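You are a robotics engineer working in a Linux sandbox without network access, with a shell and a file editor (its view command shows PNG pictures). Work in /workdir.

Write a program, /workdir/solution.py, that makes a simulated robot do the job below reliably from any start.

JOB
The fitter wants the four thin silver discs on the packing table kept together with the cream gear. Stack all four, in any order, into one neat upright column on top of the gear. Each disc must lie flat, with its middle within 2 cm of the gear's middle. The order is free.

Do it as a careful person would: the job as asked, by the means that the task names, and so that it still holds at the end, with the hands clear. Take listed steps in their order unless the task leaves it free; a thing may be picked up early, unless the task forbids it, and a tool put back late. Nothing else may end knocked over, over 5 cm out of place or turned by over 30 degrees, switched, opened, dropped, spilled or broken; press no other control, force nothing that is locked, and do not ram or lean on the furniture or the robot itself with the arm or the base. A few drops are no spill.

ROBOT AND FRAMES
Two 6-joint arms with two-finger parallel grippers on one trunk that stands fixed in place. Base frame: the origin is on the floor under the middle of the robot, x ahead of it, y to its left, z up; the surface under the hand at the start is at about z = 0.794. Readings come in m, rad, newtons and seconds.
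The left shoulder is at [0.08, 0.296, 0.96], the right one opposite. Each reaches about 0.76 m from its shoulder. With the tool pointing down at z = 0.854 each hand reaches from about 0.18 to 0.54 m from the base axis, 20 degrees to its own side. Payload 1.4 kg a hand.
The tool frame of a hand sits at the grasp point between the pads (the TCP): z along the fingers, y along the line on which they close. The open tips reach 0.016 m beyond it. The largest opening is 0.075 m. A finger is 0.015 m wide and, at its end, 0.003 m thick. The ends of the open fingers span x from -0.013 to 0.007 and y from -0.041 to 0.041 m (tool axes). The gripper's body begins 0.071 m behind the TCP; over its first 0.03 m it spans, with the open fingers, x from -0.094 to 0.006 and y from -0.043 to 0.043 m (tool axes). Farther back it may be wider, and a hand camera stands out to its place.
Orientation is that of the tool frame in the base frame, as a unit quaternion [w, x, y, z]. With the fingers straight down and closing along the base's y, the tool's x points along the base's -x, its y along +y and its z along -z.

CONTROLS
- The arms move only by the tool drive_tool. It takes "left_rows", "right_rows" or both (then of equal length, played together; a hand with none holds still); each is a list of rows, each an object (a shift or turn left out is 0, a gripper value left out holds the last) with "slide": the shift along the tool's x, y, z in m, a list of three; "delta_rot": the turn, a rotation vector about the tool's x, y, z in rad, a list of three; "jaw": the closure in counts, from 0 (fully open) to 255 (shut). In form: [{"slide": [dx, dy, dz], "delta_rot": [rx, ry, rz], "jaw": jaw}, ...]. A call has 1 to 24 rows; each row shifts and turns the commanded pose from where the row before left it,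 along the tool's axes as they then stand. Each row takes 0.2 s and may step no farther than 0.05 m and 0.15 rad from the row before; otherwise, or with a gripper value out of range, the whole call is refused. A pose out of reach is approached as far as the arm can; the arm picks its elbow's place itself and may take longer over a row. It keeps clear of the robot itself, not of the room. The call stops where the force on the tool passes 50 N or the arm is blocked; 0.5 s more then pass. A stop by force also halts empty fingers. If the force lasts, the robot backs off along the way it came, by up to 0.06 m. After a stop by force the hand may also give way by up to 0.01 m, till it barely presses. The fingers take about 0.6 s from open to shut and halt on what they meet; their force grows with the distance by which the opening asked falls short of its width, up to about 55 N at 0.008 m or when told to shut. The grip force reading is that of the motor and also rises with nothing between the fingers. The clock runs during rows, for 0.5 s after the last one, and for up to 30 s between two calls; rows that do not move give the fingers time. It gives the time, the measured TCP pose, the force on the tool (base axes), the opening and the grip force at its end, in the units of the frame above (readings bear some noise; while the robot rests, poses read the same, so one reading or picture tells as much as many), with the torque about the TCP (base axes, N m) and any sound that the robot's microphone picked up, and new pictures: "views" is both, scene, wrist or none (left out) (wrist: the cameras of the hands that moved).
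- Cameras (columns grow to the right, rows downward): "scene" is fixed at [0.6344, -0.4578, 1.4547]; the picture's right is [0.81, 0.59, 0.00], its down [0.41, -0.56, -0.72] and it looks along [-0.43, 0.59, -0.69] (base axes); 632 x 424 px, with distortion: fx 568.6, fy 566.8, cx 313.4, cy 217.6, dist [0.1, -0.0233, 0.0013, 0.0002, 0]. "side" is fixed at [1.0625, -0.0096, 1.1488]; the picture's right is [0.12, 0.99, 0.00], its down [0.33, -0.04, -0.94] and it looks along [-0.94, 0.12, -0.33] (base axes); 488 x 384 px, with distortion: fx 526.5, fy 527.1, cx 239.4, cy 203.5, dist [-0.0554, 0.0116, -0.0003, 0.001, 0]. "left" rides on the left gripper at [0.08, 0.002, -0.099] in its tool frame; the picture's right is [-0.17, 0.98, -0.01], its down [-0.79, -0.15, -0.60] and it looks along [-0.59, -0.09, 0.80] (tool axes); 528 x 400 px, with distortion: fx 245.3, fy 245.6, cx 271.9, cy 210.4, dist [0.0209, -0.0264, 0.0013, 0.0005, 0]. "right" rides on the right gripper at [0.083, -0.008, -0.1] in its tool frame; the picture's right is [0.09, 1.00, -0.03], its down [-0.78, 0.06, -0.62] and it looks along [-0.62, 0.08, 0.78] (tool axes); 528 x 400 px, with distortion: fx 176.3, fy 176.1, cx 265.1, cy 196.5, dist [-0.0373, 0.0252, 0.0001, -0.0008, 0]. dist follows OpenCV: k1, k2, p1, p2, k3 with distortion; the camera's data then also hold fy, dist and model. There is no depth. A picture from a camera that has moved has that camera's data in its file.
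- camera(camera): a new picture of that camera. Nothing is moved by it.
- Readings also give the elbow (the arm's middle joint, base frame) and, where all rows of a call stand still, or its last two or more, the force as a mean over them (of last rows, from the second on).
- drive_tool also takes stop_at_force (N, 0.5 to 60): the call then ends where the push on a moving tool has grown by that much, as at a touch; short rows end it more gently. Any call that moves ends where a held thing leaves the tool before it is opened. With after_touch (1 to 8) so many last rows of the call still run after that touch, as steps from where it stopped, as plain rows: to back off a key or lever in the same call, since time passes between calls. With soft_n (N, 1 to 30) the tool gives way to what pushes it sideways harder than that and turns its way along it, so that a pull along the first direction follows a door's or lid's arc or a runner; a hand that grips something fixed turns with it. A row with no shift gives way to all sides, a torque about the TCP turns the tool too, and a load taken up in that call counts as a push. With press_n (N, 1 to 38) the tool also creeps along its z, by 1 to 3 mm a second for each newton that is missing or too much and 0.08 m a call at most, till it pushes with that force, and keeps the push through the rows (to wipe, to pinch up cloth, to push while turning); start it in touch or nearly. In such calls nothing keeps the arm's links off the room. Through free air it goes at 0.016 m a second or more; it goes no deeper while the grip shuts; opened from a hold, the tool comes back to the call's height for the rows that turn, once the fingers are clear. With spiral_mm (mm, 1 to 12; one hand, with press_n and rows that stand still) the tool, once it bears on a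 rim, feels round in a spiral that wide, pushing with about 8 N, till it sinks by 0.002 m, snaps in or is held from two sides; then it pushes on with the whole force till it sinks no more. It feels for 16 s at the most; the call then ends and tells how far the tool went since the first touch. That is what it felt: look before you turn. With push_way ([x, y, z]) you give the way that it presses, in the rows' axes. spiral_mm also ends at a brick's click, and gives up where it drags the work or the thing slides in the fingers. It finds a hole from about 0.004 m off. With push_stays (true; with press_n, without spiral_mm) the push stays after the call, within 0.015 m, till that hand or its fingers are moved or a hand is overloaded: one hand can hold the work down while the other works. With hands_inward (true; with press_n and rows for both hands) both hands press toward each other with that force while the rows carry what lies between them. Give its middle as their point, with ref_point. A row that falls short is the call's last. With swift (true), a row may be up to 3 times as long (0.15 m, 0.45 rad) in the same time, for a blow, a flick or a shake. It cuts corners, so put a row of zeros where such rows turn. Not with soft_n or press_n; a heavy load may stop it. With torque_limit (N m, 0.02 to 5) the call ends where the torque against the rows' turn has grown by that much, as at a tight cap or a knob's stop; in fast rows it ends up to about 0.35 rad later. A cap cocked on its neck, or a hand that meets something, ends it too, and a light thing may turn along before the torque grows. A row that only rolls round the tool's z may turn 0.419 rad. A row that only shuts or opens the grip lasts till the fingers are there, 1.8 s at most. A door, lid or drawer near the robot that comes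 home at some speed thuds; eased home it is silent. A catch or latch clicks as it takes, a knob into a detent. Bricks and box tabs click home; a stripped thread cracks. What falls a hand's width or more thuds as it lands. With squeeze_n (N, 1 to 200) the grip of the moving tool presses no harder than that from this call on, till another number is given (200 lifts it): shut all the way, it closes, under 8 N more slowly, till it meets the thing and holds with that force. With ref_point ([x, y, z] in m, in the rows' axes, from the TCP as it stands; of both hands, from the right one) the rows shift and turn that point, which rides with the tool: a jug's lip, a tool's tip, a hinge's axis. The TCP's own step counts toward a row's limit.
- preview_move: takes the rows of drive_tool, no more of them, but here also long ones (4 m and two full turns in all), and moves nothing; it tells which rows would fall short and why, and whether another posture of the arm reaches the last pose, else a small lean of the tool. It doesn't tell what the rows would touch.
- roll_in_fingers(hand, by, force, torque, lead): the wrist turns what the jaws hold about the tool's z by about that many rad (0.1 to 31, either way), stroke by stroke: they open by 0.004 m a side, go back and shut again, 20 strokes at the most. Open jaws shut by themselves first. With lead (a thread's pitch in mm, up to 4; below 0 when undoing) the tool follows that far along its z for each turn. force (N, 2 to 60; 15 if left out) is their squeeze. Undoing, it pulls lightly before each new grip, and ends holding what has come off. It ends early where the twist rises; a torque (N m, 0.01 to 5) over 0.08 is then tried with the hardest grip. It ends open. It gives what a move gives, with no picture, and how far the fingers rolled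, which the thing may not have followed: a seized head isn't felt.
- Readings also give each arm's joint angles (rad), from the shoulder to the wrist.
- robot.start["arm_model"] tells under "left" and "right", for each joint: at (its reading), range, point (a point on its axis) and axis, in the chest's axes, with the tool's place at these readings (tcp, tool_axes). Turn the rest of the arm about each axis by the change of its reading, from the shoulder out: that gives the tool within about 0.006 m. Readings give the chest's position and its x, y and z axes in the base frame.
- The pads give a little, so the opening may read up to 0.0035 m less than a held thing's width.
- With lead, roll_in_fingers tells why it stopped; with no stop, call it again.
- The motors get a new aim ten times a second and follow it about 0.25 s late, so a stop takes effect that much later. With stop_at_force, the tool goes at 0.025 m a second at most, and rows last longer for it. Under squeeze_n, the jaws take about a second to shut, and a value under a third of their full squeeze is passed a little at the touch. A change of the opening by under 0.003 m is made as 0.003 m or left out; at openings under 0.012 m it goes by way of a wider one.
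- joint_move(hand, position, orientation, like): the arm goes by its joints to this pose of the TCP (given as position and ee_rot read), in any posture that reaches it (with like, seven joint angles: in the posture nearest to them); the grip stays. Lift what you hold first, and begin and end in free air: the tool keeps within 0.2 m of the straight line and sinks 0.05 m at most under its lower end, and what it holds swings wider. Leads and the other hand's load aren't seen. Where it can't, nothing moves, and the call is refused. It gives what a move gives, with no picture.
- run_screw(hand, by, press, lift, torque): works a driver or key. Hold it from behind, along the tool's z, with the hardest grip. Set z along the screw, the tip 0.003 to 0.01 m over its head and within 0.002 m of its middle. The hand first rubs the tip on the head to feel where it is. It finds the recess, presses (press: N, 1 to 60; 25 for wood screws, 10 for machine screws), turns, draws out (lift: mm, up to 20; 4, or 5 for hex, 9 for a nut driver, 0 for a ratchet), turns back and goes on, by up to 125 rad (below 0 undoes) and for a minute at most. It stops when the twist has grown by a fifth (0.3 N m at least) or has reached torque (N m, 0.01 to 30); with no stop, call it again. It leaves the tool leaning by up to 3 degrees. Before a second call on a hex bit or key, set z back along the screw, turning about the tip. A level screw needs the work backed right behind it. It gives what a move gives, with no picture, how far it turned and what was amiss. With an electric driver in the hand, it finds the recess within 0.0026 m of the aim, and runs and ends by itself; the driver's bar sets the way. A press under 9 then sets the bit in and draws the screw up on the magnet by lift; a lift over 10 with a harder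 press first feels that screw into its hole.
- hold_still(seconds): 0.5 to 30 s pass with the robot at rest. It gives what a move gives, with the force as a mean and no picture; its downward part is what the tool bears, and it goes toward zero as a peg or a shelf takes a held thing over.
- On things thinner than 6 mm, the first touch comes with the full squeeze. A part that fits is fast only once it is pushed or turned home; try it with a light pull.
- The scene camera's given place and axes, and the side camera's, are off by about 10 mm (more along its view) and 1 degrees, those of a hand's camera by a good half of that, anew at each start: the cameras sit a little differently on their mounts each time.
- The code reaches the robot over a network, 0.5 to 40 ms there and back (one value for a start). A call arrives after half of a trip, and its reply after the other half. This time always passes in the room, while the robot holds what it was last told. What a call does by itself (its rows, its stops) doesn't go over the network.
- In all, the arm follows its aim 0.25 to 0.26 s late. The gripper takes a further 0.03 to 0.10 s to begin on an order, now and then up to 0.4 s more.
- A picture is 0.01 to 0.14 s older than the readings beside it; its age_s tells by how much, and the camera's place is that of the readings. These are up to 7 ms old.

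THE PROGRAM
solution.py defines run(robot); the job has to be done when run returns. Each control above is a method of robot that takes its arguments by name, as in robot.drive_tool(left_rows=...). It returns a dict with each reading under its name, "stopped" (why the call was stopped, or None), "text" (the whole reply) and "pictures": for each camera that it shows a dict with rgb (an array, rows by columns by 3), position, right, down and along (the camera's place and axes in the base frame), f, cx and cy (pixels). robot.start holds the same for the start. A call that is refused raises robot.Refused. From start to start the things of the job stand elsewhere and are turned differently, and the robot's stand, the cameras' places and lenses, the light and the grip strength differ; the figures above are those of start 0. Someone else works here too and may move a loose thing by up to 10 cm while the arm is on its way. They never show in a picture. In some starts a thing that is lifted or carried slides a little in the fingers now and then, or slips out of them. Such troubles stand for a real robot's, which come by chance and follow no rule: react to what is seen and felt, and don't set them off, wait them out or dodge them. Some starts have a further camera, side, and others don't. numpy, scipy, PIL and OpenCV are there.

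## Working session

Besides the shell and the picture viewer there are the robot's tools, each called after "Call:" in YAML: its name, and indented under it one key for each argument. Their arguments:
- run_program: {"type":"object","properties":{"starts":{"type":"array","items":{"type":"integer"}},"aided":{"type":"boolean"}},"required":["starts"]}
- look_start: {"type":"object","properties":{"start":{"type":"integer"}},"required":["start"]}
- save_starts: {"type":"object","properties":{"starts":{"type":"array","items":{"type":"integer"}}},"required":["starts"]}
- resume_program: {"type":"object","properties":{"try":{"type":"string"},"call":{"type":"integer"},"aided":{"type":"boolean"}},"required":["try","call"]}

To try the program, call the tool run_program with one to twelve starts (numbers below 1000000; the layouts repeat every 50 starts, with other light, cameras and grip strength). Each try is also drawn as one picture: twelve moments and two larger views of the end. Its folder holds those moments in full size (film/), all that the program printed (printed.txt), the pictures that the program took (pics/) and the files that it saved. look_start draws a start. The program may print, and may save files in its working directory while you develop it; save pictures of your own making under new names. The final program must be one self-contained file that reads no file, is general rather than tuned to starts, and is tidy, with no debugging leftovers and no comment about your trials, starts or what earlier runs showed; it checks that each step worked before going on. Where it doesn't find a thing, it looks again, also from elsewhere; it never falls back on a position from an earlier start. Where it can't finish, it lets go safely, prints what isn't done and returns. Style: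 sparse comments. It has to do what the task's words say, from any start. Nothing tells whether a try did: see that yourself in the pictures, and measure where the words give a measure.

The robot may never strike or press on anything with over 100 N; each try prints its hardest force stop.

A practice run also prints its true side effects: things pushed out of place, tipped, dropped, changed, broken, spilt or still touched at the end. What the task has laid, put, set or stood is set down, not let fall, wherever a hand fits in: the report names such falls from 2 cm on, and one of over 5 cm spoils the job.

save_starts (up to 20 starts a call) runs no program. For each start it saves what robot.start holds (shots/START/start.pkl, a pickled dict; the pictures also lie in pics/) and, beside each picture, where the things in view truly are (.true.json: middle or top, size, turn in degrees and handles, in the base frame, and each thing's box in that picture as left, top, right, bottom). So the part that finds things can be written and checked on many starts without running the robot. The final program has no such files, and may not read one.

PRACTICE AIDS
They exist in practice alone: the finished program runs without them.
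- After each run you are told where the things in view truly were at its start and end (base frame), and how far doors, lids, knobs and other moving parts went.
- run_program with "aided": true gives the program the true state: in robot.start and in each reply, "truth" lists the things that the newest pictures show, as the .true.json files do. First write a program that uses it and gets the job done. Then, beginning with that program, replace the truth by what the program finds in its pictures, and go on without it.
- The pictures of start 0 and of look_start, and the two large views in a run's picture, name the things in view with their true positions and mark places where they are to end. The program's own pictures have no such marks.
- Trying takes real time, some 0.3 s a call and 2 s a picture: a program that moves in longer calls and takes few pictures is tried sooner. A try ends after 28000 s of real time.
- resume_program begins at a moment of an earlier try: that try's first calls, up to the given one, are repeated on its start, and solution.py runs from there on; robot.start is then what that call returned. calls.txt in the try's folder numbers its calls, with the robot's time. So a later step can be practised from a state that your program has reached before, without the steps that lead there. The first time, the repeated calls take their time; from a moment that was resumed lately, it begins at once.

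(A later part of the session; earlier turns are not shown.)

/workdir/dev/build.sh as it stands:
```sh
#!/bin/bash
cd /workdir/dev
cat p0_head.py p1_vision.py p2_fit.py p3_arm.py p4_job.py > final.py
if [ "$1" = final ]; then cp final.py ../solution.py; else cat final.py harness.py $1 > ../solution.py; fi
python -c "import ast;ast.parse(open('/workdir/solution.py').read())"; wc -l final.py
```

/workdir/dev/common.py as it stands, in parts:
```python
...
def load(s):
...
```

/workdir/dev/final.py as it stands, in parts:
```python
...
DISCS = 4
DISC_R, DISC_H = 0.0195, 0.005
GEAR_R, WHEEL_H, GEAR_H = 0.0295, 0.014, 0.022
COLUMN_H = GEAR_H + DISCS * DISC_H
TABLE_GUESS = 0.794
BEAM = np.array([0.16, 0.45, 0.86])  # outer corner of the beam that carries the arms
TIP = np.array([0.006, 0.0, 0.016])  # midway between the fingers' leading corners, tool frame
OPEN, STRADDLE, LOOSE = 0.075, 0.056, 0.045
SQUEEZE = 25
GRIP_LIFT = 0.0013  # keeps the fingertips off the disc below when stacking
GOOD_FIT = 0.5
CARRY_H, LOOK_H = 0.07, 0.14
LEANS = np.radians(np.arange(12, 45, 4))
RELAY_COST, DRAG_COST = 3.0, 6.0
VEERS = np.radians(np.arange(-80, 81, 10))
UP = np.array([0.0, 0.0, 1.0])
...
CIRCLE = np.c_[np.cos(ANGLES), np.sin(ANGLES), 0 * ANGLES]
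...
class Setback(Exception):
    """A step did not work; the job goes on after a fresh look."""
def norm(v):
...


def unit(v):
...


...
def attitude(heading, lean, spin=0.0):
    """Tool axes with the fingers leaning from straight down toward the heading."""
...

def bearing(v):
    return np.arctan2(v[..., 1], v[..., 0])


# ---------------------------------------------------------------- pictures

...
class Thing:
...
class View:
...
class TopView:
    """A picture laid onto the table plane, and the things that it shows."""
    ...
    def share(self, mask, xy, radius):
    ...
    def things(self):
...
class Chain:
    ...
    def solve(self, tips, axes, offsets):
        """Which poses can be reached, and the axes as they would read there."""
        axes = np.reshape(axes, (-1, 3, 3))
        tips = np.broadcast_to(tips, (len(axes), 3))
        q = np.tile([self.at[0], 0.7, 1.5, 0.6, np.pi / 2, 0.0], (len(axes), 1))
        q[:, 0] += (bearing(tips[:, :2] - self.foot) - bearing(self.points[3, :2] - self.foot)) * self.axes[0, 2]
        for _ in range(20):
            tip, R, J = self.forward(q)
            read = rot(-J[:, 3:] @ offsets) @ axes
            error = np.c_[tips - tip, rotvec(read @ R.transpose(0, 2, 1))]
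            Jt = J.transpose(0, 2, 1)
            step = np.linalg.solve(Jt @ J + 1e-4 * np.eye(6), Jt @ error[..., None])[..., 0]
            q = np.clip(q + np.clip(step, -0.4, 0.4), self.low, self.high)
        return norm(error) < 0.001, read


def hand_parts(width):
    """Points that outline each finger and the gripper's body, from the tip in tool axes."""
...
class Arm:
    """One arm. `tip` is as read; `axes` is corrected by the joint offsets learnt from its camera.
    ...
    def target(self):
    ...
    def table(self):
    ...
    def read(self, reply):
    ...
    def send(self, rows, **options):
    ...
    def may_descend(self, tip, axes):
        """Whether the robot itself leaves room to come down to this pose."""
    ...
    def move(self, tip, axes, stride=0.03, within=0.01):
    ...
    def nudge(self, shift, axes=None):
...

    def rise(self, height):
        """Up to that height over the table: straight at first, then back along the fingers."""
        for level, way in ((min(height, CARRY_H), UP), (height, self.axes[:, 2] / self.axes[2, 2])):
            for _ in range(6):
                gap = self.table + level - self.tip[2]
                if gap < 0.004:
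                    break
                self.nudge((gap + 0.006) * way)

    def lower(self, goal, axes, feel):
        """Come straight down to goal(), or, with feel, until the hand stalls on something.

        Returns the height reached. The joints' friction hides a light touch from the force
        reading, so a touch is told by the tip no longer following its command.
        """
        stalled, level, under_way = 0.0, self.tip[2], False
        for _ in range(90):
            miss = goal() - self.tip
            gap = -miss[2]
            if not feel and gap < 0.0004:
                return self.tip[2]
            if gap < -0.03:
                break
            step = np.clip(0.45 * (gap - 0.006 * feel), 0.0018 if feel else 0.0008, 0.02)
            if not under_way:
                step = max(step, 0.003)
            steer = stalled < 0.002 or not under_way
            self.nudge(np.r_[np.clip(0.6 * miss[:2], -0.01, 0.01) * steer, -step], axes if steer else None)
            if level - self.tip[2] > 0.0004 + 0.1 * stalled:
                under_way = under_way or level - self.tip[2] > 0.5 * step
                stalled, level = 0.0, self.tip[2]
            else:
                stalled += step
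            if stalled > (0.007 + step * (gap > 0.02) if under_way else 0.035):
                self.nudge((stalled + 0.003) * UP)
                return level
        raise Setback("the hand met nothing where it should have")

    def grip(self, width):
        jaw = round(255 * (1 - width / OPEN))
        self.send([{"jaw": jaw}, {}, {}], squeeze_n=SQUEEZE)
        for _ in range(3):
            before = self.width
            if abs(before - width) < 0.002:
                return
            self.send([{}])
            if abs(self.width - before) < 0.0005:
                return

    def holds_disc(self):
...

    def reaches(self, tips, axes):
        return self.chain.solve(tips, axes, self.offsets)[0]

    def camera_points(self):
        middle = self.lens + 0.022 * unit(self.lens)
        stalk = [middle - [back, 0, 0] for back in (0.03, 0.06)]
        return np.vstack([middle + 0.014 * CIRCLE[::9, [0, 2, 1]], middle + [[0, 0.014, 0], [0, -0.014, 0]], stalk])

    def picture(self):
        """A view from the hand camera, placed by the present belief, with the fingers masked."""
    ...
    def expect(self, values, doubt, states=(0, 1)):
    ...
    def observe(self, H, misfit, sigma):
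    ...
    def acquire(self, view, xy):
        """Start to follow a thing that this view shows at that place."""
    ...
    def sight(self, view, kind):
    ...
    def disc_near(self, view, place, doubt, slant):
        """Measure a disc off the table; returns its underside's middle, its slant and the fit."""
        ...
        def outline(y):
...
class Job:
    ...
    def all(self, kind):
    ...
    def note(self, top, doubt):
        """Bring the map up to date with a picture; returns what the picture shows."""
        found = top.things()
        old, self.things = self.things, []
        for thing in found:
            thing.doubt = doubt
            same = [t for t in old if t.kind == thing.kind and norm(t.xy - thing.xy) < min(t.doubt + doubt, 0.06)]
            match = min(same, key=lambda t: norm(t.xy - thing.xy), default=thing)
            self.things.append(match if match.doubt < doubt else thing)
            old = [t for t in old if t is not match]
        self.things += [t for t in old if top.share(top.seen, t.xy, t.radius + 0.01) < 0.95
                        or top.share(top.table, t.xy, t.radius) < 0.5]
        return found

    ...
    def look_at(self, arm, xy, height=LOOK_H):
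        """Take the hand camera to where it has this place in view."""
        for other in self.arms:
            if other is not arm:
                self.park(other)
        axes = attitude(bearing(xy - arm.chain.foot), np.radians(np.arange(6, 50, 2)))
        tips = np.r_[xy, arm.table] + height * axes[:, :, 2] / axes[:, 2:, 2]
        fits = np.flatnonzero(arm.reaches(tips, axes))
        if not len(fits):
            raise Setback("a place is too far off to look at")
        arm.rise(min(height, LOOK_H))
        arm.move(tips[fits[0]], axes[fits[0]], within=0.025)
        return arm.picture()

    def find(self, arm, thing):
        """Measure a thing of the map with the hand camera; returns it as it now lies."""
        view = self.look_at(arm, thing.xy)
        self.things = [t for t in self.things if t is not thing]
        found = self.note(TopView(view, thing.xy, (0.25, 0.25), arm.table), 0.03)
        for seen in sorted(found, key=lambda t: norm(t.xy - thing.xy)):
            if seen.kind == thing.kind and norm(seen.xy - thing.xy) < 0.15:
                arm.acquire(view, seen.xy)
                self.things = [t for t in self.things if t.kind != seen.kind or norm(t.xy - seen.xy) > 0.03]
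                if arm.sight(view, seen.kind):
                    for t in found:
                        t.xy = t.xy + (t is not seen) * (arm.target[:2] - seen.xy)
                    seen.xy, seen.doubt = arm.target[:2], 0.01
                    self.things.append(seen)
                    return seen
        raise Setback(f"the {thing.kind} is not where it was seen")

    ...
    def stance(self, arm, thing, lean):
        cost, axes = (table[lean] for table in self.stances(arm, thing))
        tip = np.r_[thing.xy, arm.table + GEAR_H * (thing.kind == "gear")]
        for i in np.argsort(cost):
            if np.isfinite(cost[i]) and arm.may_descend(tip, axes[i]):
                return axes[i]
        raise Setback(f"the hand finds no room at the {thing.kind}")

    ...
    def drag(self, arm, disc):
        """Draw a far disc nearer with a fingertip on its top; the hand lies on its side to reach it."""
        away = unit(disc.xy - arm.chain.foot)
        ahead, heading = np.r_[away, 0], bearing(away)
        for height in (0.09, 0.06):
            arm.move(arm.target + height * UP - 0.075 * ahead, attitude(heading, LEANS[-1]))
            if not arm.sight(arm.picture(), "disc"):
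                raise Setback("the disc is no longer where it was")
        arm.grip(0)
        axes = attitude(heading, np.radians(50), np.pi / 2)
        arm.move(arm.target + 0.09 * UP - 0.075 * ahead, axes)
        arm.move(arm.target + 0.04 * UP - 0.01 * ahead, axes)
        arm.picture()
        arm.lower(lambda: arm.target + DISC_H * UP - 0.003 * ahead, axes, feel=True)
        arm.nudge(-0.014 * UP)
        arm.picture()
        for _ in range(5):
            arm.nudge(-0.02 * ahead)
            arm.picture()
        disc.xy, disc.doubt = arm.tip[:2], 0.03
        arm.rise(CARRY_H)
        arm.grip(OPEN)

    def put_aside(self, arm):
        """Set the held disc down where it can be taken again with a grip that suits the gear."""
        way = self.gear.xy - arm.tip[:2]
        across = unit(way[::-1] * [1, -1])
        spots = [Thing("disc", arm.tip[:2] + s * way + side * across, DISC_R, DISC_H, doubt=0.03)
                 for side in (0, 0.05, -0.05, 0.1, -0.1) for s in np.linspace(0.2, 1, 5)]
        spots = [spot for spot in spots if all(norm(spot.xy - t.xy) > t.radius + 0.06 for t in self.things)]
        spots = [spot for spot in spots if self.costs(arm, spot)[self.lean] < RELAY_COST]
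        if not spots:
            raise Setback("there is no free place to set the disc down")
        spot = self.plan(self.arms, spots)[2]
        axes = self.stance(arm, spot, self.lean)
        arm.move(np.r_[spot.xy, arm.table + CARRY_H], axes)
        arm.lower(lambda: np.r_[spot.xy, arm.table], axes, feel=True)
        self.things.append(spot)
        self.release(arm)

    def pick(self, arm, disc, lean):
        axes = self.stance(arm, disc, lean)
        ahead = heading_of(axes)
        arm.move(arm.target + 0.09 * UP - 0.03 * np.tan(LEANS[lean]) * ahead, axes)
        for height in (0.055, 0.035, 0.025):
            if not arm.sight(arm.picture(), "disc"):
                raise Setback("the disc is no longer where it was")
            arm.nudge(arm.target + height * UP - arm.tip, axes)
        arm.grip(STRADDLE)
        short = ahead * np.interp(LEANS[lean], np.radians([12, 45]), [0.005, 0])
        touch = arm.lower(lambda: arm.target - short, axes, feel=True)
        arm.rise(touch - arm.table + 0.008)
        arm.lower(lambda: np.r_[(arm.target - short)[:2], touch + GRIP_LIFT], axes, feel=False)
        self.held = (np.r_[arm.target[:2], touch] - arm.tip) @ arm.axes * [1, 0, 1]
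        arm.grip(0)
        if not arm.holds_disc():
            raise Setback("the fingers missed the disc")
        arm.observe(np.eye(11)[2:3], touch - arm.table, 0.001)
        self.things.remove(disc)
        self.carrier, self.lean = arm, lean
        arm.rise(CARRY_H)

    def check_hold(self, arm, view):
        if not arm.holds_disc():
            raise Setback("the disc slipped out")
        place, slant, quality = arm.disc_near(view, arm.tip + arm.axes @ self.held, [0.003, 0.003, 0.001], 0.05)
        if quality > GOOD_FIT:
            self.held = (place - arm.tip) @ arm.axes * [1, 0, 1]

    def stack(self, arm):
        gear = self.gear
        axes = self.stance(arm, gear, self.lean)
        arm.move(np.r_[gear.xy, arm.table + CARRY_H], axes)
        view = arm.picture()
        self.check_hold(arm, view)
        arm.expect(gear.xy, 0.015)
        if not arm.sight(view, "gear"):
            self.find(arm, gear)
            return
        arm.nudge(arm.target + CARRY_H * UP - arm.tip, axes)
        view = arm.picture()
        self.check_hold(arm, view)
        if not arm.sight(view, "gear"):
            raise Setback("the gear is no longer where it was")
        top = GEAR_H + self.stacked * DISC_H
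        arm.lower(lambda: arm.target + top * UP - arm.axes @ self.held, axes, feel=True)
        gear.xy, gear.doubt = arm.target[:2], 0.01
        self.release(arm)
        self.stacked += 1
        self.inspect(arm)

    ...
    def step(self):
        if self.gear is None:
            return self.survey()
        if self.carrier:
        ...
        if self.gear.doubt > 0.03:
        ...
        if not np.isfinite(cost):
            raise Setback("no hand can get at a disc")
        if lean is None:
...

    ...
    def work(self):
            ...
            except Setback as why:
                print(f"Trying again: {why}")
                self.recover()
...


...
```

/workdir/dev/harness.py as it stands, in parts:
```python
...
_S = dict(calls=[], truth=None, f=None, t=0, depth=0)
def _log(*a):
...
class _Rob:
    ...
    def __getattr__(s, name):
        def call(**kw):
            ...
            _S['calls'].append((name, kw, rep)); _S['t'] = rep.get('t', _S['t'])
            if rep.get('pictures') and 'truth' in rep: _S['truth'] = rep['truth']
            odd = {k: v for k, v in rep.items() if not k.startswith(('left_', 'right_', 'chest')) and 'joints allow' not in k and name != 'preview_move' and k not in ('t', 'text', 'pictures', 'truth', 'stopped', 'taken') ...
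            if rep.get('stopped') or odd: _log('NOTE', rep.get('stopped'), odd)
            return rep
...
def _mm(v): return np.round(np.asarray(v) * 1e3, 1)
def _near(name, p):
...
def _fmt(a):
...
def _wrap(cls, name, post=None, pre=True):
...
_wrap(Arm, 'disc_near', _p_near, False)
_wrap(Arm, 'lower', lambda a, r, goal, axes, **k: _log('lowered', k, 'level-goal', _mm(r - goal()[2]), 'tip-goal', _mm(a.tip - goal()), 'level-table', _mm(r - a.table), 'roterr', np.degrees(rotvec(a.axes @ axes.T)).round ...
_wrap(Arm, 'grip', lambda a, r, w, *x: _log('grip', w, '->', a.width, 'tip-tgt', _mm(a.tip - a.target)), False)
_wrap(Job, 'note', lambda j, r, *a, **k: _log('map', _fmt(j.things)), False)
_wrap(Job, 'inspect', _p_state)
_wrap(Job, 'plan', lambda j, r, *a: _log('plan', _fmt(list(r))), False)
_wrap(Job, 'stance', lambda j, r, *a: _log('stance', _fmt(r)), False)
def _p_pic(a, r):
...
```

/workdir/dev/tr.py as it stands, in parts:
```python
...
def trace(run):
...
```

```bash
cd /workdir/dev && python - <<'EOF'
from tr import *
for run in ['008_start1','008_start15']:
    S=trace(run);print(run)
    for k,t in enumerate(S):
        if t['r']['stopped']:
            for u in S[k-3:k+2]:
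                ds=[x for x in u['r'].get('truth',[]) if 'disc' in x['name']]
                d=min(ds,key=lambda x:np.linalg.norm(x['centre']-u['m'])) if ds else None
                print(u['i'],u['r']['t'],u['n'],u['m']*1e3,u['r'][u['h']+'_width'],d and (d['centre'],d['tilt']),bool(u['r']['stopped']))
            print()
EOF
cd ../runs; grep -h "disc_near" 008*/dev.txt | awk '{print $NF}' | sort -n | uniq -c | tr '\n' ';'; grep -h COLUMN 008*/dev.txt | sed 's/.*COLUMN//; s/gear.*//; s/\.0//g; s/, 0)/)/g'; grep -h NOTE 008*/dev.txt | cut -c1-260
```

```text
008_start1
38 38.9 1 [436.8 233.8 786.9] 0.0558 ([0.441, 0.231, 0.794], 0) False
39 40.9 3 [436.7 234.6 786.4] 0.0391 ([0.442, 0.232, 0.794], 0) False
40 41.6 1 [436.7 234.6 786.4] 0.0391 ([0.442, 0.232, 0.794], 0) False
41 44.5 7 [430.3 236.1 842.1] 0.0 ([0.437, 0.24, 0.794], 0) True
42 45.3 1 [430.3 235.6 842.3] 0.0 ([0.437, 0.24, 0.794], 0) False

317 311.6 1 [622.5 -31.7 791.2] 0.0384 ([0.623, -0.028, 0.794], 0) False
318 313.5 7 [619.1 -33.4 844.4] 0.0384 ([0.619, -0.03, 0.846], 2) False
319 314.5 2 [620.4 -32.6 871.8] 0.0389 ([0.621, -0.03, 0.815], 46) False
321 316.6 8 [618.  -32.4 876.5] 0.0 None True
322 317.3 1 [618.  -32.4 876.5] 0.0 None False

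008_start15
93 90.0 1 [480.2 128.  792.3] 0.0559 ([0.484, 0.121, 0.797], 0) False
94 92.0 3 [480.3 128.2 791.5] 0.0382 ([0.488, 0.123, 0.798], 2) False
95 92.7 1 [480.3 128.2 791.5] 0.0382 ([0.488, 0.123, 0.798], 2) False
96 95.6 7 [476.7 129.8 848.2] 0.0008 ([0.484, 0.127, 0.797], 0) True
97 96.4 1 [476.7 129.8 848.3] 0.0008 ([0.484, 0.127, 0.797], 0) False

397 387.7 1 [481.  131.7 799.2] 0.0563 ([0.484, 0.127, 0.797], 0) False
398 388.4 1 [479.1 132.9 794.5] 0.0563 ([0.484, 0.127, 0.797], 0) False
399 389.2 1 [478.  133.3 791.9] 0.0563 ([0.484, 0.127, 0.797], 0) False
400 391.8 3 [479.8 130.8 795.3] 0.0054 ([0.49, 0.115, 0.797], 0) True
401 392.5 1 [480.  131.4 795.2] 0.0 ([0.49, 0.115, 0.797], 0) False

     37 0;      3 None;     25 1;      5 2;      1 3; [([-5, 5, 3])] 
 [([-4, 4, 3]), ([4, -2, 8])] 
 [([-4, 4, 2])] 
 [([-4, 4, 2]), ([5, 1, 7])] 
 [([-4, 4, 2]), ([5, 1, 7]), ([1, 3, 12])] 
 [([-4, 4, 2]), ([5, 1, 7]), ([4, 2, 12]), ([1, 2, 17])] 
 [([-2, 0, 2])] 
 [([-2, 0, 2]), ([-4, -2, 7])] 
 [([-2, 0, 2]), ([-1, -2, 7]), ([6, -3, 12])] 
 [([-2, 0, 2]), ([-1, -2, 7]), ([6, -3, 12]), ([-2, 3, 17])] 
 [([-5, 2, 2])] 
 [([-5, 2, 2]), ([-4, 1, 7])] 
 [([-5, 2, 2]), ([-4, 1, 7]), ([-5, 2, 12])] 
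 [([-5, 2, 2]), ([-4, 1, 7]), ([-4, 2, 12]), ([2, -3, 17])] 
 [([2, -5, 2])] 
 [([2, -5, 2]), ([1, 1, 7])] 
 [([2, -5, 2]), ([3, 3, 7]), ([3, -1, 12])] 
 [([2, -5, 2]), ([3, 3, 7]), ([3, -1, 12]), ([0, -2, 17])] 
 [([-3, 0, 2])] 
 [([-3, 1, 2]), ([-1, 3, 7])] 
 [([-11, 2, 2]), ([-8, 9, 7]), ([-4, 2, 12])] 
 [([-54, 17, -20])] 
[ 41   44.5]    NOTE stopped in row 7 (left hand): the held thing left the tool; the commanded pose is now the measured one {'stopped in row 7 (left hand)': 'the held thing left the tool; the commanded pose is now the measured one'}
[321  316.6]    NOTE stopped in row 1 (right hand): the held thing left the tool; the commanded pose is now the measured one {'stopped in row 1 (right hand)': 'the held thing left the tool; the commanded pose is now the measured one'}
[ 96   95.6]    NOTE stopped in row 7 (left hand): the held thing left the tool; the commanded pose is now the measured one {'stopped in row 7 (left hand)': 'the held thing left the tool; the commanded pose is now the measured one'}
[400  391.8]      NOTE stopped in row 3 (left hand): the held thing left the tool; the commanded pose is now the measured one {'stopped in row 3 (left hand)': 'the held thing left the tool; the commanded pose is now the measured one'}
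[318  314.6]    NOTE None {'left hand out of reach, approached as far as the arm can': "row 7 (row 7: the arm can't take that pose from this posture; short by 0.006 m and 0.0 rad)"}
```

```bash
cd /workdir/runs && tail -22 008_start8/dev.txt | cut -c1-170 | sed 's/  */ /g'; cd ../dev; cat > ds.py <<'EOF'
from tr import *
S=[t for t in trace(sys.argv[1]) if int(sys.argv[2])<=t['i']<=int(sys.argv[3])]
g=np.array([x for t in trace(sys.argv[1]) for x in t['r'].get('truth',[]) if 'gear' in x['name'] and t['i']<=int(sys.argv[3])][-1]['centre'])-[0,0,.011]
for u in S:
    ds=[(np.round((x['centre']-g)*1e3).astype(int).tolist(),x['tilt']) for x in u['r'].get('truth',[]) if 'disc' in x['name'] and np.linalg.norm(x['centre']-u['m'])<.2]
    print(u['i'],u['n'],np.round((u['c']-g)*1e3).astype(int).tolist(),np.round((u['m']-g)*1e3).astype(int).tolist(),round(u['r'][u['h']+'_width']*1e3,1),str(ds).replace(', ',','),'STOP' if u['r']['stopped'] else '')
EOF
python ds.py 008_start8 438 452
```

```text
[395 391.9] sight right disc True q0.91 tgt [ 0.6961 -0.4117 0.7935] sd [1.3 0.9 1.3] h 95.9 tgt-true [ 0.1 -1.7 5.5] rot [-1.4 3.3 -0.7] sc [0.02 0.046] lens 7
[397 394.2] sight right disc True q0.83 tgt [ 0.6982 -0.4113 0.7933] sd [1.1 0.4 0.8] h 50.5 tgt-true [ 2.2 -1.3 5.3] rot [-1.4 3.2 -0.6] sc [0.021 0.046] lens 7
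[399 396.0] sight right disc True q0.84 tgt [ 0.6986 -0.4111 0.7935] sd [1. 0.3 0.6] h 38.1 tgt-true [ 2.6 -1.1 5.5] rot [-1.5 3. -0.6] sc [0.021 0.046] lens 7
[401 398.7] grip 0.056 -> 0.0556 tip-tgt [-0.8 0.8 21.1]
[415 408.8] lowered {'feel': True} level-goal 1.4 tip-goal [0.4 0.1 1.5] level-table 1.4 roterr [-0.1 0. 0.1]
[421 413.4] lowered {'feel': False} level-goal 0.2 tip-goal [-0. 0.4 0.2] level-table 2.9 roterr [ 0.1 0. -0.1]
[423 416.3] grip 0 -> 0.0383 tip-tgt [-1.4 -0.1 2.2]
[424 418.2] stack right 
[425 418.2] stance head-20 lean40
[429 422.8] disc_near q0.77 shift [4. 3.3 0.3] slant [-1.2 5.2] true tilt 1
[429 422.8] sight right gear True q0.88 tgt [ 0.5406 -0.4759 0.7929] sd [2.6 1.2 2.2] h 68.3 tgt-true [ 0.6 -3.9 4.9] rot [-1.1 2.8 -0.5] sc [0.02 0.047] lens 7
[431 424.5] disc_near q0.86 shift [-1.1 0.5 -0.3] slant [0.6 0.5] true tilt 1
[431 424.5] sight right gear True q0.84 tgt [ 0.5403 -0.4755 0.7936] sd [2.3 1.1 1.9] h 69.0 tgt-true [ 0.3 -3.5 5.6] rot [-1.2 2.6 -0.4] sc [0.02 0.039] lens 7
[447 436.4] lowered {'feel': True} level-goal -1.8 tip-goal [ 3.6 -1.6 -1.3] level-table 36.6 roterr [-0.3 -0.9 -0. ]
[447 436.4] release right 
[448 437.7] grip 0.045 -> 0.0454 tip-tgt [-2.3 1.4 34.9]
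[451 441.1] grip 0.075 -> 0.0751 tip-tgt [-6.4 2.7 75.4]
[451 441.1] inspect right 
[452 441.8] sight right gear True q0.92 tgt [ 0.5401 -0.4749 0.7942] sd [2.2 1.1 1.9] h 74.6 tgt-true [ 0.1 -2.9 6.2] rot [-1.3 2.6 -0.4] sc [0.019 0.043] lens 7
[452 441.8] disc_near q0.40 shift [-2.6 -3.7 -1.5] slant [-0.6 -0.4] true tilt 0
[452 441.8] COLUMN [([-54.0, 17.0, -20.0], 0)] gear [0.54, -0.472, 0.799] -> None
[454 446.4] cpu 15.633619277
438 1 [-1, -2, 45] [-3, -2, 47] 38.3 [([-11,2,24],0),([-13,10,29],0),([-4,2,44],1),([-21,3,34],0)] 
439 1 [0, -2, 44] [-1, -2, 46] 38.3 [([-11,2,24],0),([-13,10,29],0),([-2,1,42],1),([-21,3,34],0)] 
440 1 [0, -2, 42] [0, -3, 46] 38.3 [([-11,2,24],0),([-13,10,29],0),([-1,1,42],1),([-21,3,34],0)] 
441 1 [-1, -2, 40] [0, -4, 45] 38.3 [([-11,2,24],0),([-13,10,29],0),([-1,1,41],1),([-21,3,34],0)] 
442 1 [-2, -2, 38] [-2, -3, 43] 38.3 [([-11,2,24],0),([-13,10,29],0),([-2,1,39],1),([-21,3,34],1)] 
443 1 [-2, -2, 36] [-1, -3, 42] 38.3 [([-11,2,24],0),([-13,10,29],0),([-2,1,39],1),([-21,3,34],1)] 
444 1 [-3, -2, 35] [0, -3, 42] 38.3 [([-11,2,24],0),([-13,10,29],0),([0,0,39],0),([-21,3,34],0)] 
445 1 [-3, -2, 33] [1, -4, 43] 38.3 [([-11,2,24],0),([-13,10,29],0),([1,0,39],1),([-21,3,34],0)] 
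446 1 [-3, -2, 31] [3, -4, 42] 38.3 [([-11,2,24],0),([-13,10,29],0),([3,-1,39],1),([-21,3,34],0)] 
447 1 [-3, -2, 41] [2, -4, 43] 38.3 [([-11,2,24],0),([-13,10,29],1),([2,0,39],0),([-21,3,34],0)] 
448 3 [-3, -2, 41] [-2, -2, 41] 45.4 [([-54,17,2],0),([-133,73,2],0),([84,-34,2],0),([-189,51,2],0)] 
449 4 [-3, -2, 82] [-5, -1, 71] 45.4 [([-54,17,2],0),([-133,73,2],0),([84,-34,2],0)] 
450 1 [-3, -2, 92] [-6, 0, 81] 45.4 [([-54,17,2],0),([-133,73,2],0),([84,-34,2],0)] 
451 3 [-3, -2, 92] [-6, -1, 81] 75.1 [([-54,17,2],0),([-133,73,2],0),([84,-34,2],0)] 
452 1 [-3, -2, 92] [-6, -1, 81] 75.1 [([-54,17,2],0),([-133,73,2],0),([84,-34,2],0)] 
```

```bash
cd /workdir/dev; cat > col.py <<'EOF'
from tr import *
for run in sys.argv[1:]:
    print(run);last=None;g=None
    for u in trace(run):
        T=u['r'].get('truth',[]);G=[x for x in T if 'gear' in x['name']]
        if not G: continue
        g=np.array(G[0]['centre'])-[0,0,.011];w=u['r'][u['h']+'_width']
        ds=sorted([np.round((x['centre']-g)*1e3).astype(int).tolist()+[x['tilt']] for x in T if 'disc' in x['name'] and np.linalg.norm((x['centre']-g)[:2])<.05 and not(0.036<w<0.042 and np.linalg.norm(x['centre']-u['m'])<.03 and x['centre'][2]-g[2]>0.041)],key=lambda d:d[2])
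        if 0.036<w<0.042 and np.linalg.norm(u['m']-g)<0.06: continue
        if last is None or len(ds)!=len(last) or (len(ds) and np.abs(np.array(ds)-last).max()>=3):
            print(' ',u['i'],u['r']['t'],'tip',np.round((u['m']-g)*1e3).astype(int).tolist(),round(w*1e3),str(ds).replace(', ',','));last=ds
EOF
python col.py 008_start8 008_start2 006_start0 008_start22
```

```text
008_start8
  1 4.3 tip [-259, 816, 206] 75 []
  62 59.9 tip [-8, -2, 30] 45 [[-3,0,24,0]]
  143 137.6 tip [-4, 2, 32] 45 [[-3,1,24,0],[-1,3,29,0]]
  243 232.2 tip [-1, -4, 36] 45 [[-5,0,26,7],[-2,7,30,7],[3,0,36,7]]
  244 233.5 tip [-6, -2, 69] 45 [[-11,2,24,0],[-8,9,29,0],[-4,2,34,0]]
  287 278.6 tip [114, 67, 16] 0 [[-11,2,24,0],[-11,10,29,0],[-17,2,34,0]]
  289 281.1 tip [97, 72, 57] 0 [[-11,2,24,0],[-13,10,29,0],[-21,3,34,0]]
  448 437.7 tip [-2, -2, 41] 45 []
008_start2
  1 2.3 tip [-188, 423, 198] 75 []
  68 63.0 tip [-8, 2, 25] 45 [[-2,0,24,0]]
  124 115.2 tip [-9, 2, 30] 45 [[-2,0,24,0],[-4,-2,29,0]]
  194 188.6 tip [-2, -13, 59] 45 [[-2,0,24,0],[-1,-2,29,0],[6,-3,34,0]]
  342 334.1 tip [-7, -4, 52] 45 [[-2,0,24,0],[-1,-2,29,0],[6,-3,34,0],[-2,3,39,0]]
006_start0
  1 3.5 tip [-199, -450, 198] 75 []
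  99 108.8 tip [-10, -5, 27] 45 [[-2,0,24,0]]
  165 171.7 tip [-12, -4, 32] 45 [[-2,0,24,0],[-5,2,29,0]]
  232 239.1 tip [-5, -9, 31] 45 [[-2,0,24,0],[-5,2,29,0],[-3,-3,34,0]]
  295 306.8 tip [-4, -6, 45] 45 [[-2,0,24,0],[-4,2,29,0],[-2,-4,34,0],[-1,2,39,0]]
008_start22
  1 4.5 tip [-234, 804, 207] 75 []
  90 93.0 tip [-10, -1, 38] 45 [[-5,2,24,0]]
  144 145.0 tip [-9, -4, 35] 45 [[-5,2,24,0],[-4,1,29,0]]
  309 308.9 tip [-8, -3, 43] 45 [[-5,2,24,0],[-4,1,29,0],[-5,2,34,0]]
  505 508.5 tip [-6, -6, 46] 45 [[-5,2,24,0],[-4,1,29,0],[-4,2,34,0],[2,-3,39,0]]
```

```bash
cd /workdir/dev && python - <<'EOF'
s=open('p3_arm.py').read()
a=s.index('    def lower(self'); b=s.index('    def grip(')
s=s[:a]+'''    def lower(self, goal, axes, to_touch):
        """Come straight down to goal(), or on until something is touched; tells whether it was.

        The joints' friction hides a light touch from the force reading, so a touch is told by
        the tip no longer following its command.
        """
        stalled, level = -0.008, self.tip[2]
        for tries in range(70):
            miss = goal() - self.tip
            if not to_touch and norm(miss) < max(0.002, 0.00012 * tries):
                return False
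            if miss[2] > 0.03:
                break
            if to_touch:
                step = np.clip(-0.45 * (miss[2] + 0.002), 0.003, 0.015)
            else:
                step = np.clip(-0.5 * miss[2], -0.003, 0.015)
            if stalled < 0.005 and miss[2] < 0.002:
                self.nudge(np.r_[np.clip(0.5 * miss[:2], -0.01, 0.01), -step], axes)
            else:
                self.nudge(-step * UP)
            stalled += step
            if step < 0 or level - self.tip[2] > 0.0005 + 0.1 * max(stalled, 0):
                stalled, level = min(stalled, 0), self.tip[2]
            if stalled > 0.015:
                return True
        raise Setback("the hand did not come to rest where it should have")

'''+s[b:]
s=s.replace('''        """Which poses can be reached, and the axes as they would read there."""''','''        """The elbow's bend at each pose (0 if out of reach), and the axes as they would read there."""''')
s=s.replace("return norm(error) < 0.001, read","return q[:, 2] * (norm(error) < 0.001), read")
s=s.replace("def reaches(self, tips, axes):","def bend(self, tips, axes):")
s=s.replace('''    def camera_points(self):
        middle = self.lens + 0.022 * unit(self.lens)
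        stalk = [middle - [back, 0, 0] for back in (0.03, 0.06)]
        return np.vstack([middle + 0.014 * CIRCLE[::9, [0, 2, 1]], middle + [[0, 0.014, 0], [0, -0.014, 0]], stalk])
''','''    def outline(self, width):
        """Points on the hand and its camera, from the tip in tool axes."""
        camera = self.lens + 0.022 * unit(self.lens)
        housing = [camera + [0, y, 0] + 0.015 * CIRCLE[::9, [0, 2, 1]] for y in (-0.012, 0.012)]
        stalk = camera - np.outer([0.03, 0.06, 0.09], [1, 0, 0])
        return np.vstack([*hand_parts(width), *housing, stalk])
''')
open('p3_arm.py','w').write(s)
EOF
cat > p4_job.py <<'EOF'
# ---------------------------------------------------------------- the job

@dataclass
class Plan:
    cost: float
    arm: Arm
    disc: Thing
    lean: int = None  # index into LEANS; without one the disc is dragged nearer first


def crowding(gap):
    return np.where(gap > 0, (np.maximum(0.018 - gap, 0) / 0.006) ** 2, np.inf)


class Job:
    def __init__(self, robot):
        self.robot = robot
        self.arms = [Arm(robot, side) for side in ("left", "right")]
        self.things, self.dismissed = [], []
        self.stacked = 0
        self.carrier = self.lean = self.held = None

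    @property
    def gear(self):
        return max((t for t in self.things if t.kind == "gear"), key=lambda t: t.score - 10 * t.doubt, default=None)

    @property
    def loose(self):
        """The likeliest discs that still lie on the table."""
        discs = [t for t in self.things if t.kind == "disc" and norm(t.xy - self.gear.xy) < 0.55]
        return sorted(discs, key=lambda t: -t.score)[:max(DISCS - self.stacked, 1)]

    def has_work(self):
        return self.gear is not None and bool(self.carrier or self.loose)

    # -------- looking

    def note(self, top, doubt):
        """Bring the map up to date with a picture; returns what the picture shows."""
        found = [thing for thing in top.things()
                 if sum(t.doubt == doubt and norm(t.xy - thing.xy) < 0.01 for t in self.dismissed) < 2]
        old, self.things = self.things, []
        for thing in found:
            thing.doubt = doubt
            same = [t for t in old if t.kind == thing.kind and norm(t.xy - thing.xy) < min(t.doubt + doubt, 0.06)]
            match = min(same, key=lambda t: norm(t.xy - thing.xy), default=thing)
            self.things.append(match if match.doubt < doubt else thing)
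            old = [t for t in old if t is not match]
        self.things += [t for t in old if top.share(top.seen, t.xy, t.radius + 0.01) < 0.95
                        or top.share(top.table, t.xy, t.radius) < 0.5]
        return found

    def overview(self, picture):
        self.note(TopView(View(picture), (0.38, 0), (0.56, 1.12), TABLE_GUESS), ROUGH)

    def search(self):
        """Look round for what is left to do; tells whether something was found."""
        for arm in self.arms:
            self.park(arm)
        for camera in ("scene", "side"):
            if camera in self.robot.start["pictures"]:
                self.overview(self.robot.camera(camera=camera)["pictures"][camera])
                if self.has_work() or (self.gear and self.stacked >= DISCS):
                    return self.has_work()
        for arm in self.arms:
            for angle in np.radians([-40, 0, 40, 80]) * np.sign(arm.chain.foot[1]):
                xy = arm.chain.foot + 0.48 * level(angle)[:2]
                if self.gear is None or norm(xy - self.gear.xy) < 0.45:
                    self.note(TopView(self.look_at(arm, xy, 0.2), xy, (0.35, 0.35), arm.table), FAIR)
                    if self.has_work():
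                        return True
        return False

    def park(self, arm):
        if not arm.parked:
            arm.rise(LOOK_H)
            arm.move(np.r_[0.28, 1.15 * arm.chain.foot[1], arm.table + 0.2], attitude(0, 0.2), within=0.04)
            arm.parked = True

    def look_at(self, arm, xy, height=LOOK_H, veer=0.0):
        """Take the hand camera to where it has this place in view."""
        for other in self.arms:
            if other is not arm:
                self.park(other)
        axes = attitude(bearing(xy - arm.chain.foot) + veer, np.radians(np.arange(6, 52, 2)))
        tips = np.r_[xy, arm.table] + height * axes[:, :, 2] / axes[:, 2:, 2]
        bend = arm.bend(tips, axes)
        if not bend.any():
            raise Setback("a place is too far off to look at")
        best = np.minimum(bend, 0.9).argmax()
        arm.rise(min(height, LOOK_H))
        arm.move(tips[best], axes[best], within=0.025)
        return arm.picture()

    def find(self, arm, thing):
        """Measure a thing of the map with the hand camera; returns it as it now lies."""
        self.things.remove(thing)
        self.dismissed.append(thing)
        for height, veer in ((LOOK_H, 0.0), (0.18, 0.4)):
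            view = self.look_at(arm, thing.xy, height, veer)
            found = self.note(TopView(view, thing.xy, (0.25, 0.25), arm.table), FAIR)
            for seen in sorted(found, key=lambda t: norm(t.xy - thing.xy)):
                if seen.kind == thing.kind and norm(seen.xy - thing.xy) < 0.15:
                    arm.acquire(view, seen.xy)
                    self.things = [t for t in self.things if t.kind != seen.kind or norm(t.xy - seen.xy) > 0.03]
                    if arm.sight(view, seen.kind):
                        shift = arm.target[:2] - seen.xy
                        for t in found:
                            t.xy = t.xy + shift
                        seen.doubt = FINE
                        self.things.append(seen)
                        self.dismissed.remove(thing)
                        return seen
        raise Setback(f"the {thing.kind} is not where it was thought to be")

    # -------- planning

    def clearance(self, arm, points, thing):
        """For each set of points, the least gap to the robot's beam and to all but this thing."""
        gaps = [(np.abs(points) - BEAM).max(-1)]
        for t in self.things:
            if t is not thing:
                top = arm.table + (GEAR_H + self.stacked * DISC_H if t.kind == "gear" else t.height)
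                gaps.append(np.maximum(norm(points[..., :2] - t.xy) - t.radius, points[..., 2] - top))
        return np.min(gaps, axis=(0, -1))

    def stances(self, arm, thing):
        """The tip's place at a thing, with the cost and the tool axes of each lean and heading."""
        axes = attitude(*(grid.ravel() for grid in np.meshgrid(bearing(thing.xy - arm.chain.foot) + VEERS, LEANS)))
        tip = np.r_[thing.xy, arm.table + COLUMN_H * (thing.kind == "gear")]
        bend = arm.bend(tip, axes) * (arm.bend(tip + 0.03 * UP, axes) > 0)
        shake = np.where(bend > 0, 8 * np.maximum(1.35 - bend, 0) ** 2, np.inf)  # a straight arm jerks
        cost = shake + crowding(self.clearance(arm, tip + arm.outline(STRADDLE) @ axes.transpose(0, 2, 1), thing))
        cost = cost.reshape(len(LEANS), -1) + VEERS ** 2 + 3 * LEANS[:, None] ** 2 + norm(thing.xy - arm.chain.foot)
        return tip, cost, axes.reshape(*cost.shape, 3, 3)

    def costs(self, arm, thing):
        return self.stances(arm, thing)[1].min(1)

    def stance(self, arm, thing, lean):
        tip, cost, axes = self.stances(arm, thing)
        for i in np.argsort(cost[lean]):
            if np.isfinite(cost[lean, i]) and arm.may_descend(tip, axes[lean, i]):
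                return axes[lean, i]
        raise Setback(f"the hand finds no room at the {thing.kind}")

    def drag_way(self, arm, disc):
        """The cost, the tool axes and the pull of the best way to draw a far disc nearer."""
        away, tip = disc.xy - arm.chain.foot, np.r_[disc.xy, arm.table + DISC_H]
        best = (np.inf, None, None)
        if norm(away) > 0.58:
            veers, leans, spins = np.radians(np.meshgrid(range(-30, 31, 15), range(26, 55, 4), (-90, 90))).reshape(3, -1)
            options = attitude(bearing(away) + veers, leans, spins)
            for i in np.flatnonzero(arm.bend(tip, options)):
                hand = np.vstack([arm.outline(0) @ options[i].T, DISC_R * CIRCLE[::6] - DISC_H * UP])
                for turn in np.radians([0, -20, 20, -40, 40]):
                    pull = -level(bearing(away) + turn) * np.clip(norm(away) - 0.57, 0.05, 0.12)
                    swept = np.vstack([tip + hand + s * pull for s in np.linspace(0, 1, 6)])
                    cost = crowding(self.clearance(arm, swept, disc) - 0.004) + turn ** 2 + veers[i] ** 2 + leans[i]
                    best = min(best, (DRAG_COST + cost, options[i], pull), key=lambda way: way[0])
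        return best

    def plans(self, arms, discs):
        """The cheapest way toward the gear for each disc."""
        placing = {arm: self.costs(arm, self.gear) for arm in self.arms}
        least = np.min(list(placing.values()))
        for disc in discs:
            plans = []
            for arm in arms:
                costs = self.costs(arm, disc) + np.minimum(placing[arm], least + RELAY_COST)
                plans.append(Plan(costs.min(), arm, disc, costs.argmin()))
            if min(plan.cost for plan in plans) > least + DRAG_COST:
                plans += [Plan(least + self.drag_way(arm, disc)[0], arm, disc) for arm in arms]
            yield min(plans, key=lambda plan: plan.cost)

    # -------- handling

    def close_in(self, arm, axes, heights):
        """Come down over the sighted disc, measuring it anew at each height."""
        for height in heights:
            tip = arm.target + height * UP + max(height - 0.06, 0) * (axes[:, 2] / axes[2, 2] - UP)
            if height == heights[0]:
                arm.move(tip, axes)
            else:
                arm.nudge(tip - arm.tip, axes)
            if not arm.sight(arm.picture(), "disc"):
                raise Setback("the disc is no longer where it was")

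    def drag(self, arm, disc):
        """Draw a far disc nearer with a fingertip on its top; on its side the hand reaches farther."""
        _, axes, pull = self.drag_way(arm, disc)
        ahead = level(bearing(axes[:, 2]))
        over = 0.075 * (UP - ahead)
        arm.move(arm.target + over, attitude(bearing(ahead), LEANS[-1]))
        if not arm.sight(arm.picture(), "disc"):
            raise Setback("the disc is no longer where it was")
        arm.grip(0)
        arm.move(arm.target + over, axes)
        spot = DISC_H * UP + TIP[0] * axes[:, 0] - 0.003 * ahead
        arm.move(arm.target + spot + 0.05 * UP - 0.015 * ahead, axes)
        arm.lower(lambda: arm.target + spot, axes, to_touch=True)
        arm.nudge(1.1 * pull - 0.003 * UP)
        disc.xy, disc.doubt = (arm.tip - spot)[:2], FAIR
        arm.rise(CARRY_H)
        arm.grip(OPEN)

    def pick(self, arm, disc, lean):
        axes = self.stance(arm, disc, lean)
        self.close_in(arm, axes, (0.09, 0.055, 0.03))
        arm.grip(STRADDLE)
        short = level(bearing(axes[:, 2])) * np.interp(LEANS[lean], np.radians([12, 45]), [0.005, 0])
        arm.lower(lambda: arm.target - short, axes, to_touch=True)
        arm.grip(0)
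        if not arm.holds_disc():
            raise Setback("the fingers missed the disc")
        arm.observe(np.eye(11)[2:3], arm.tip[2] - arm.table, 0.001)
        self.held = np.r_[(arm.target - arm.tip)[:2], 0] @ arm.axes * [1, 0, 1]
        self.things.remove(disc)
        self.carrier, self.lean = arm, lean
        arm.rise(CARRY_H)

    def check_hold(self, arm, view):
        if not arm.holds_disc():
            raise Setback("the disc slipped out")
        place, slant, quality = arm.disc_near(view, arm.tip + arm.axes @ self.held, [0.003, 0.003, 0.001], 0.05)
        if quality > GOOD_FIT:
            self.held = (place - arm.tip) @ arm.axes * [1, 0, 1]

    def put_aside(self, arm):
        """Set the held disc down where it can be taken again with a grip that suits the gear."""
        way = self.gear.xy - arm.tip[:2]
        across = unit(way[::-1] * [1, -1])
        spots = [Thing("disc", arm.tip[:2] + s * way + side * across, DISC_R, DISC_H, doubt=FAIR)
                 for side in (0, 0.05, -0.05, 0.1, -0.1) for s in np.linspace(0, 1, 6)]
        spots = [spot for spot in spots if all(norm(spot.xy - t.xy) > t.radius + 0.055 for t in self.things)]
        spots = [spot for spot in spots if self.costs(arm, spot)[self.lean] < 5]
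        if not spots:
            raise Setback("there is no free place to set the disc down")
        spot = min(self.plans(self.arms, spots), key=lambda plan: plan.cost).disc
        axes = self.stance(arm, spot, self.lean)
        arm.move(np.r_[spot.xy, arm.table + CARRY_H], axes)
        arm.lower(lambda: np.r_[spot.xy, arm.table], axes, to_touch=True)
        self.things.append(spot)
        self.release(arm)

    def stack(self, arm):
        gear = self.gear
        axes = self.stance(arm, gear, self.lean)
        arm.move(np.r_[gear.xy, arm.table + CARRY_H], axes)
        view = arm.picture()
        self.check_hold(arm, view)
        arm.expect(gear.xy, 0.015)
        if not arm.sight(view, "gear"):
            self.find(arm, gear)
            return
        arm.nudge(arm.target + CARRY_H * UP - arm.tip, axes)
        view = arm.picture()
        self.check_hold(arm, view)
        if not arm.sight(view, "gear"):
            raise Setback("the gear is no longer where it was")
        top = GEAR_H + self.stacked * DISC_H + HOVER
        if arm.lower(lambda: arm.target + top * UP - arm.axes @ self.held, axes, to_touch=False):
            arm.nudge(0.022 * UP)
        gear.xy, gear.doubt = arm.target[:2], FINE
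        self.release(arm)
        self.stacked += 1
        self.inspect(arm)

    def release(self, arm):
        self.carrier = None
        arm.grip(STRADDLE)
        arm.rise(CARRY_H)
        arm.grip(OPEN)

    def inspect(self, arm):
        view = arm.picture()
        arm.sight(view, "gear")
        top = GEAR_H + (self.stacked - 1) * DISC_H
        arm.disc_near(view, arm.target + top * UP, [0.005, 0.005, 0.004], 0.03)

    # -------- the whole

    def step(self):
        if self.carrier:
            least = min(self.costs(arm, self.gear).min() for arm in self.arms)
            if self.costs(self.carrier, self.gear)[self.lean] > least + RELAY_COST + 1:
                return self.put_aside(self.carrier)
            return self.stack(self.carrier)
        if self.gear.doubt == ROUGH:
            return self.find(min(self.arms, key=lambda arm: norm(self.gear.xy - arm.chain.foot)), self.gear)
        first = min(self.plans(self.arms, self.loose), key=lambda plan: plan.cost - 2 * DRAG_COST * (plan.lean is None))
        arm, disc = first.arm, self.find(first.arm, first.disc)
        if self.gear is None:
            return
        plan, best = (next(self.plans(arms, [disc])) for arms in ([arm], self.arms))
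        if plan.cost > best.cost + 0.5 and (first.disc.doubt > FINE or norm(disc.xy - first.disc.xy) > 0.04):
            return
        if not np.isfinite(plan.cost):
            raise Setback("no hand can get at a disc")
        if plan.lean is None:
            return self.drag(arm, disc)
        self.pick(arm, disc, plan.lean)

    def recover(self):
        for arm in self.arms:
            if not arm.parked:
                arm.send([{}])
                if arm is self.carrier and arm.holds_disc():
                    arm.rise(CARRY_H)
                    continue
                if arm is self.carrier:
                    self.things.append(Thing("disc", arm.tip[:2], DISC_R, DISC_H, doubt=ROUGH))
                self.release(arm)

    def work(self):
        self.overview(self.robot.start["pictures"]["scene"])
        for _ in range(30):
            try:
                if not (self.has_work() or self.search()):
                    break
                self.step()
            except Setback as why:
                print(f"Trying again: {why}"[:60])
                self.recover()
        for arm in self.arms:
            self.park(arm)


def run(robot):
    Job(robot).work()
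EOF
python - <<'EOF'
s=open('p0_head.py').read()
s=s.replace("OPEN, STRADDLE, LOOSE = 0.075, 0.056, 0.045","OPEN, STRADDLE = 0.075, 0.056")
s=s.replace("GRIP_LIFT = 0.0013  # keeps the fingertips off the disc below when stacking","HOVER = 0.002  # keeps the opening fingertips off the disc below")
s=s.replace("RELAY_COST, DRAG_COST = 3.0, 6.0","RELAY_COST, DRAG_COST = 3.0, 4.5\nROUGH, FAIR, FINE = 0.06, 0.03, 0.01  # doubt in a place: fixed camera, hand camera, fitted outline")
s=s.replace('''def bearing(v):''','''def level(heading):
    return np.array([np.cos(heading), np.sin(heading), 0.0])


def bearing(v):''')
open('p0_head.py','w').write(s)
s=open('p3_arm.py').read()
a=s.index('    def rise(');b=s.index('    def grip(')
s=s[:a]+s[a:b].replace('for level, way','for stage, way').replace('self.table + level','self.table + stage').replace('level','lowest')+s[b:]
open('p3_arm.py','w').write(s)
s=open('p2_fit.py').read().replace('level','typical');open('p2_fit.py','w').write(s)
s=open('harness.py').read()
s=s.replace("_wrap(Job, 'plan', lambda j, r, *a: _log('plan', _fmt(list(r))), False)\n","")
a=s.index("_wrap(Arm, 'lower'");b=s.index("_wrap(Arm, 'grip'")
s=s[:a]+'''def _p_lower(a, r, goal, axes, **k):
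    t, g = _near('disc', a.tip), _near('gear', a.tip)
    _log('lowered', k, r, 'tip-goal', _mm(a.tip - goal()), 'h', _mm(a.tip[2] - a.table), 'elbow %.2f' % a.q[2],
         ('TRUEHOVER', _mm(np.array(t['centre']) - g['centre'] - [0, 0, 0.0133 + 0.005 * _S['job'].stacked]).tolist(), t['tilt']) if t and g and not k['to_touch'] else '')
_wrap(Arm, 'lower', _p_lower, False)
_wrap(Job, '__init__', lambda j, r, *a: _S.update(job=j), False)
'''+s[b:]
s=s.replace("if rep.get('pictures') and 'truth' in rep:","if 'truth' in rep:")
s=s.replace("_log('NOTE', rep.get('stopped'), odd)","_log('NOTE', odd)")
open('harness.py','w').write(s)
EOF
./build.sh; cat > t4.py <<'EOF'
from common import *
import time,sys
exec(open('final.py').read())
class R: pass
def job(s):
    d,th=load(s); r=R(); r.start=d; j=Job(r)
    for t in th:
        xy=np.array(t['centre'][:2])
        j.things.append(Thing('disc',xy,DISC_R,DISC_H) if 'disc' in t['name'] else Thing('gear',xy,GEAR_R,COLUMN_H) if 'gear' in t['name'] else Thing('other',xy,.023,.043))
    return j
if __name__=='__main__':
  for s in range(40):
    j=job(s);t0=time.time()
    print(s,*['%s%s:%.1f'%(p.arm.side[0],'DRAG' if p.lean is None else round(np.degrees(LEANS[p.lean])),p.cost) for p in j.plans(j.arms,j.loose)],'t%.1f'%(time.time()-t0),end=' | ' if s%2==0 else '\n')
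EOF
python t4.py
```

```text
951 final.py
0 l16:1.3 l16:1.4 l16:1.4 l32:3.2 t0.4 | 1 l32:3.1 l32:3.2 l32:3.3 rDRAG:7.1 t0.5
2 l32:3.0 r16:1.2 lDRAG:5.9 r16:1.4 t0.5 | 3 r36:3.5 r36:3.6 r40:4.2 r40:4.3 t0.4
4 l24:2.1 r28:2.7 l24:2.2 r44:5.1 t0.4 | 5 r12:1.2 r12:1.1 r44:5.5 r36:4.0 t0.6
6 r24:2.1 r12:1.0 r28:2.6 r24:2.3 t0.4 | 7 l36:3.6 r16:1.4 l36:3.6 r16:1.5 t0.4
8 r24:2.1 r24:2.3 rDRAG:6.4 r40:4.6 t0.4 | 9 l28:2.5 l36:4.2 l40:4.3 l32:3.4 t0.4
10 r20:1.9 r16:1.4 r36:4.0 r16:1.7 t0.4 | 11 l20:1.5 l28:2.7 l36:3.6 l36:3.7 t0.4
12 r20:1.8 r16:1.4 r28:2.7 r28:2.5 t0.4 | 13 l12:1.1 l12:1.2 l12:1.2 r36:3.6 t0.4
14 l12:1.0 l36:3.8 l28:2.7 l36:3.5 t0.4 | 15 l28:2.5 r12:4.9 l28:2.6 l40:4.6 t0.4
16 l28:2.6 l28:2.8 l28:2.8 r32:3.5 t0.4 | 17 l20:1.8 r20:1.9 l24:2.3 r20:2.0 t0.4
18 r16:1.3 r16:1.2 lDRAG:5.9 r24:2.5 t0.5 | 19 r12:1.3 r12:1.2 r32:3.5 r12:1.3 t0.4
20 r12:1.3 r12:1.1 l32:3.2 r32:3.2 t0.4 | 21 l12:1.0 r16:1.3 l20:1.8 r16:1.3 t0.4
22 r16:1.6 r16:1.5 rDRAG:6.3 r20:1.7 t0.4 | 23 l16:1.5 r12:1.1 l20:2.0 r28:2.8 t0.4
24 l12:1.0 l16:1.4 l12:1.2 l40:4.2 t0.4 | 25 l12:1.1 r12:1.1 l12:1.1 r32:3.2 t0.4
26 l20:1.8 l20:1.7 l28:2.6 l36:3.6 t0.4 | 27 r16:1.6 r16:1.5 l32:3.3 r36:3.8 t0.4
28 r12:1.1 r12:1.0 r40:4.3 r40:4.7 t0.4 | 29 l16:1.4 r16:1.4 l16:1.5 r20:1.7 t0.4
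30 r24:2.1 r12:0.9 r24:2.0 r12:0.9 t0.4 | 31 r40:4.6 r12:1.1 r36:3.6 rDRAG:5.6 t0.5
32 r12:1.2 r12:1.2 r36:3.9 r16:1.5 t0.4 | 33 l12:1.0 r20:1.5 l20:2.0 r20:1.6 t0.4
34 l12:1.1 r12:1.0 l12:1.1 r12:1.1 t0.4 | 35 l36:4.1 l36:4.1 l36:4.2 r40:4.9 t0.4
36 l12:1.0 l12:1.1 l12:1.0 lDRAG:5.5 t0.5 | 37 l32:2.9 r20:1.6 l32:3.0 r20:1.8 t0.4
38 l16:1.3 r12:1.1 l36:3.6 r28:2.5 t0.4 | 39 r12:0.9 r12:0.9 r12:1.1 r12:0.9 t0.4
```

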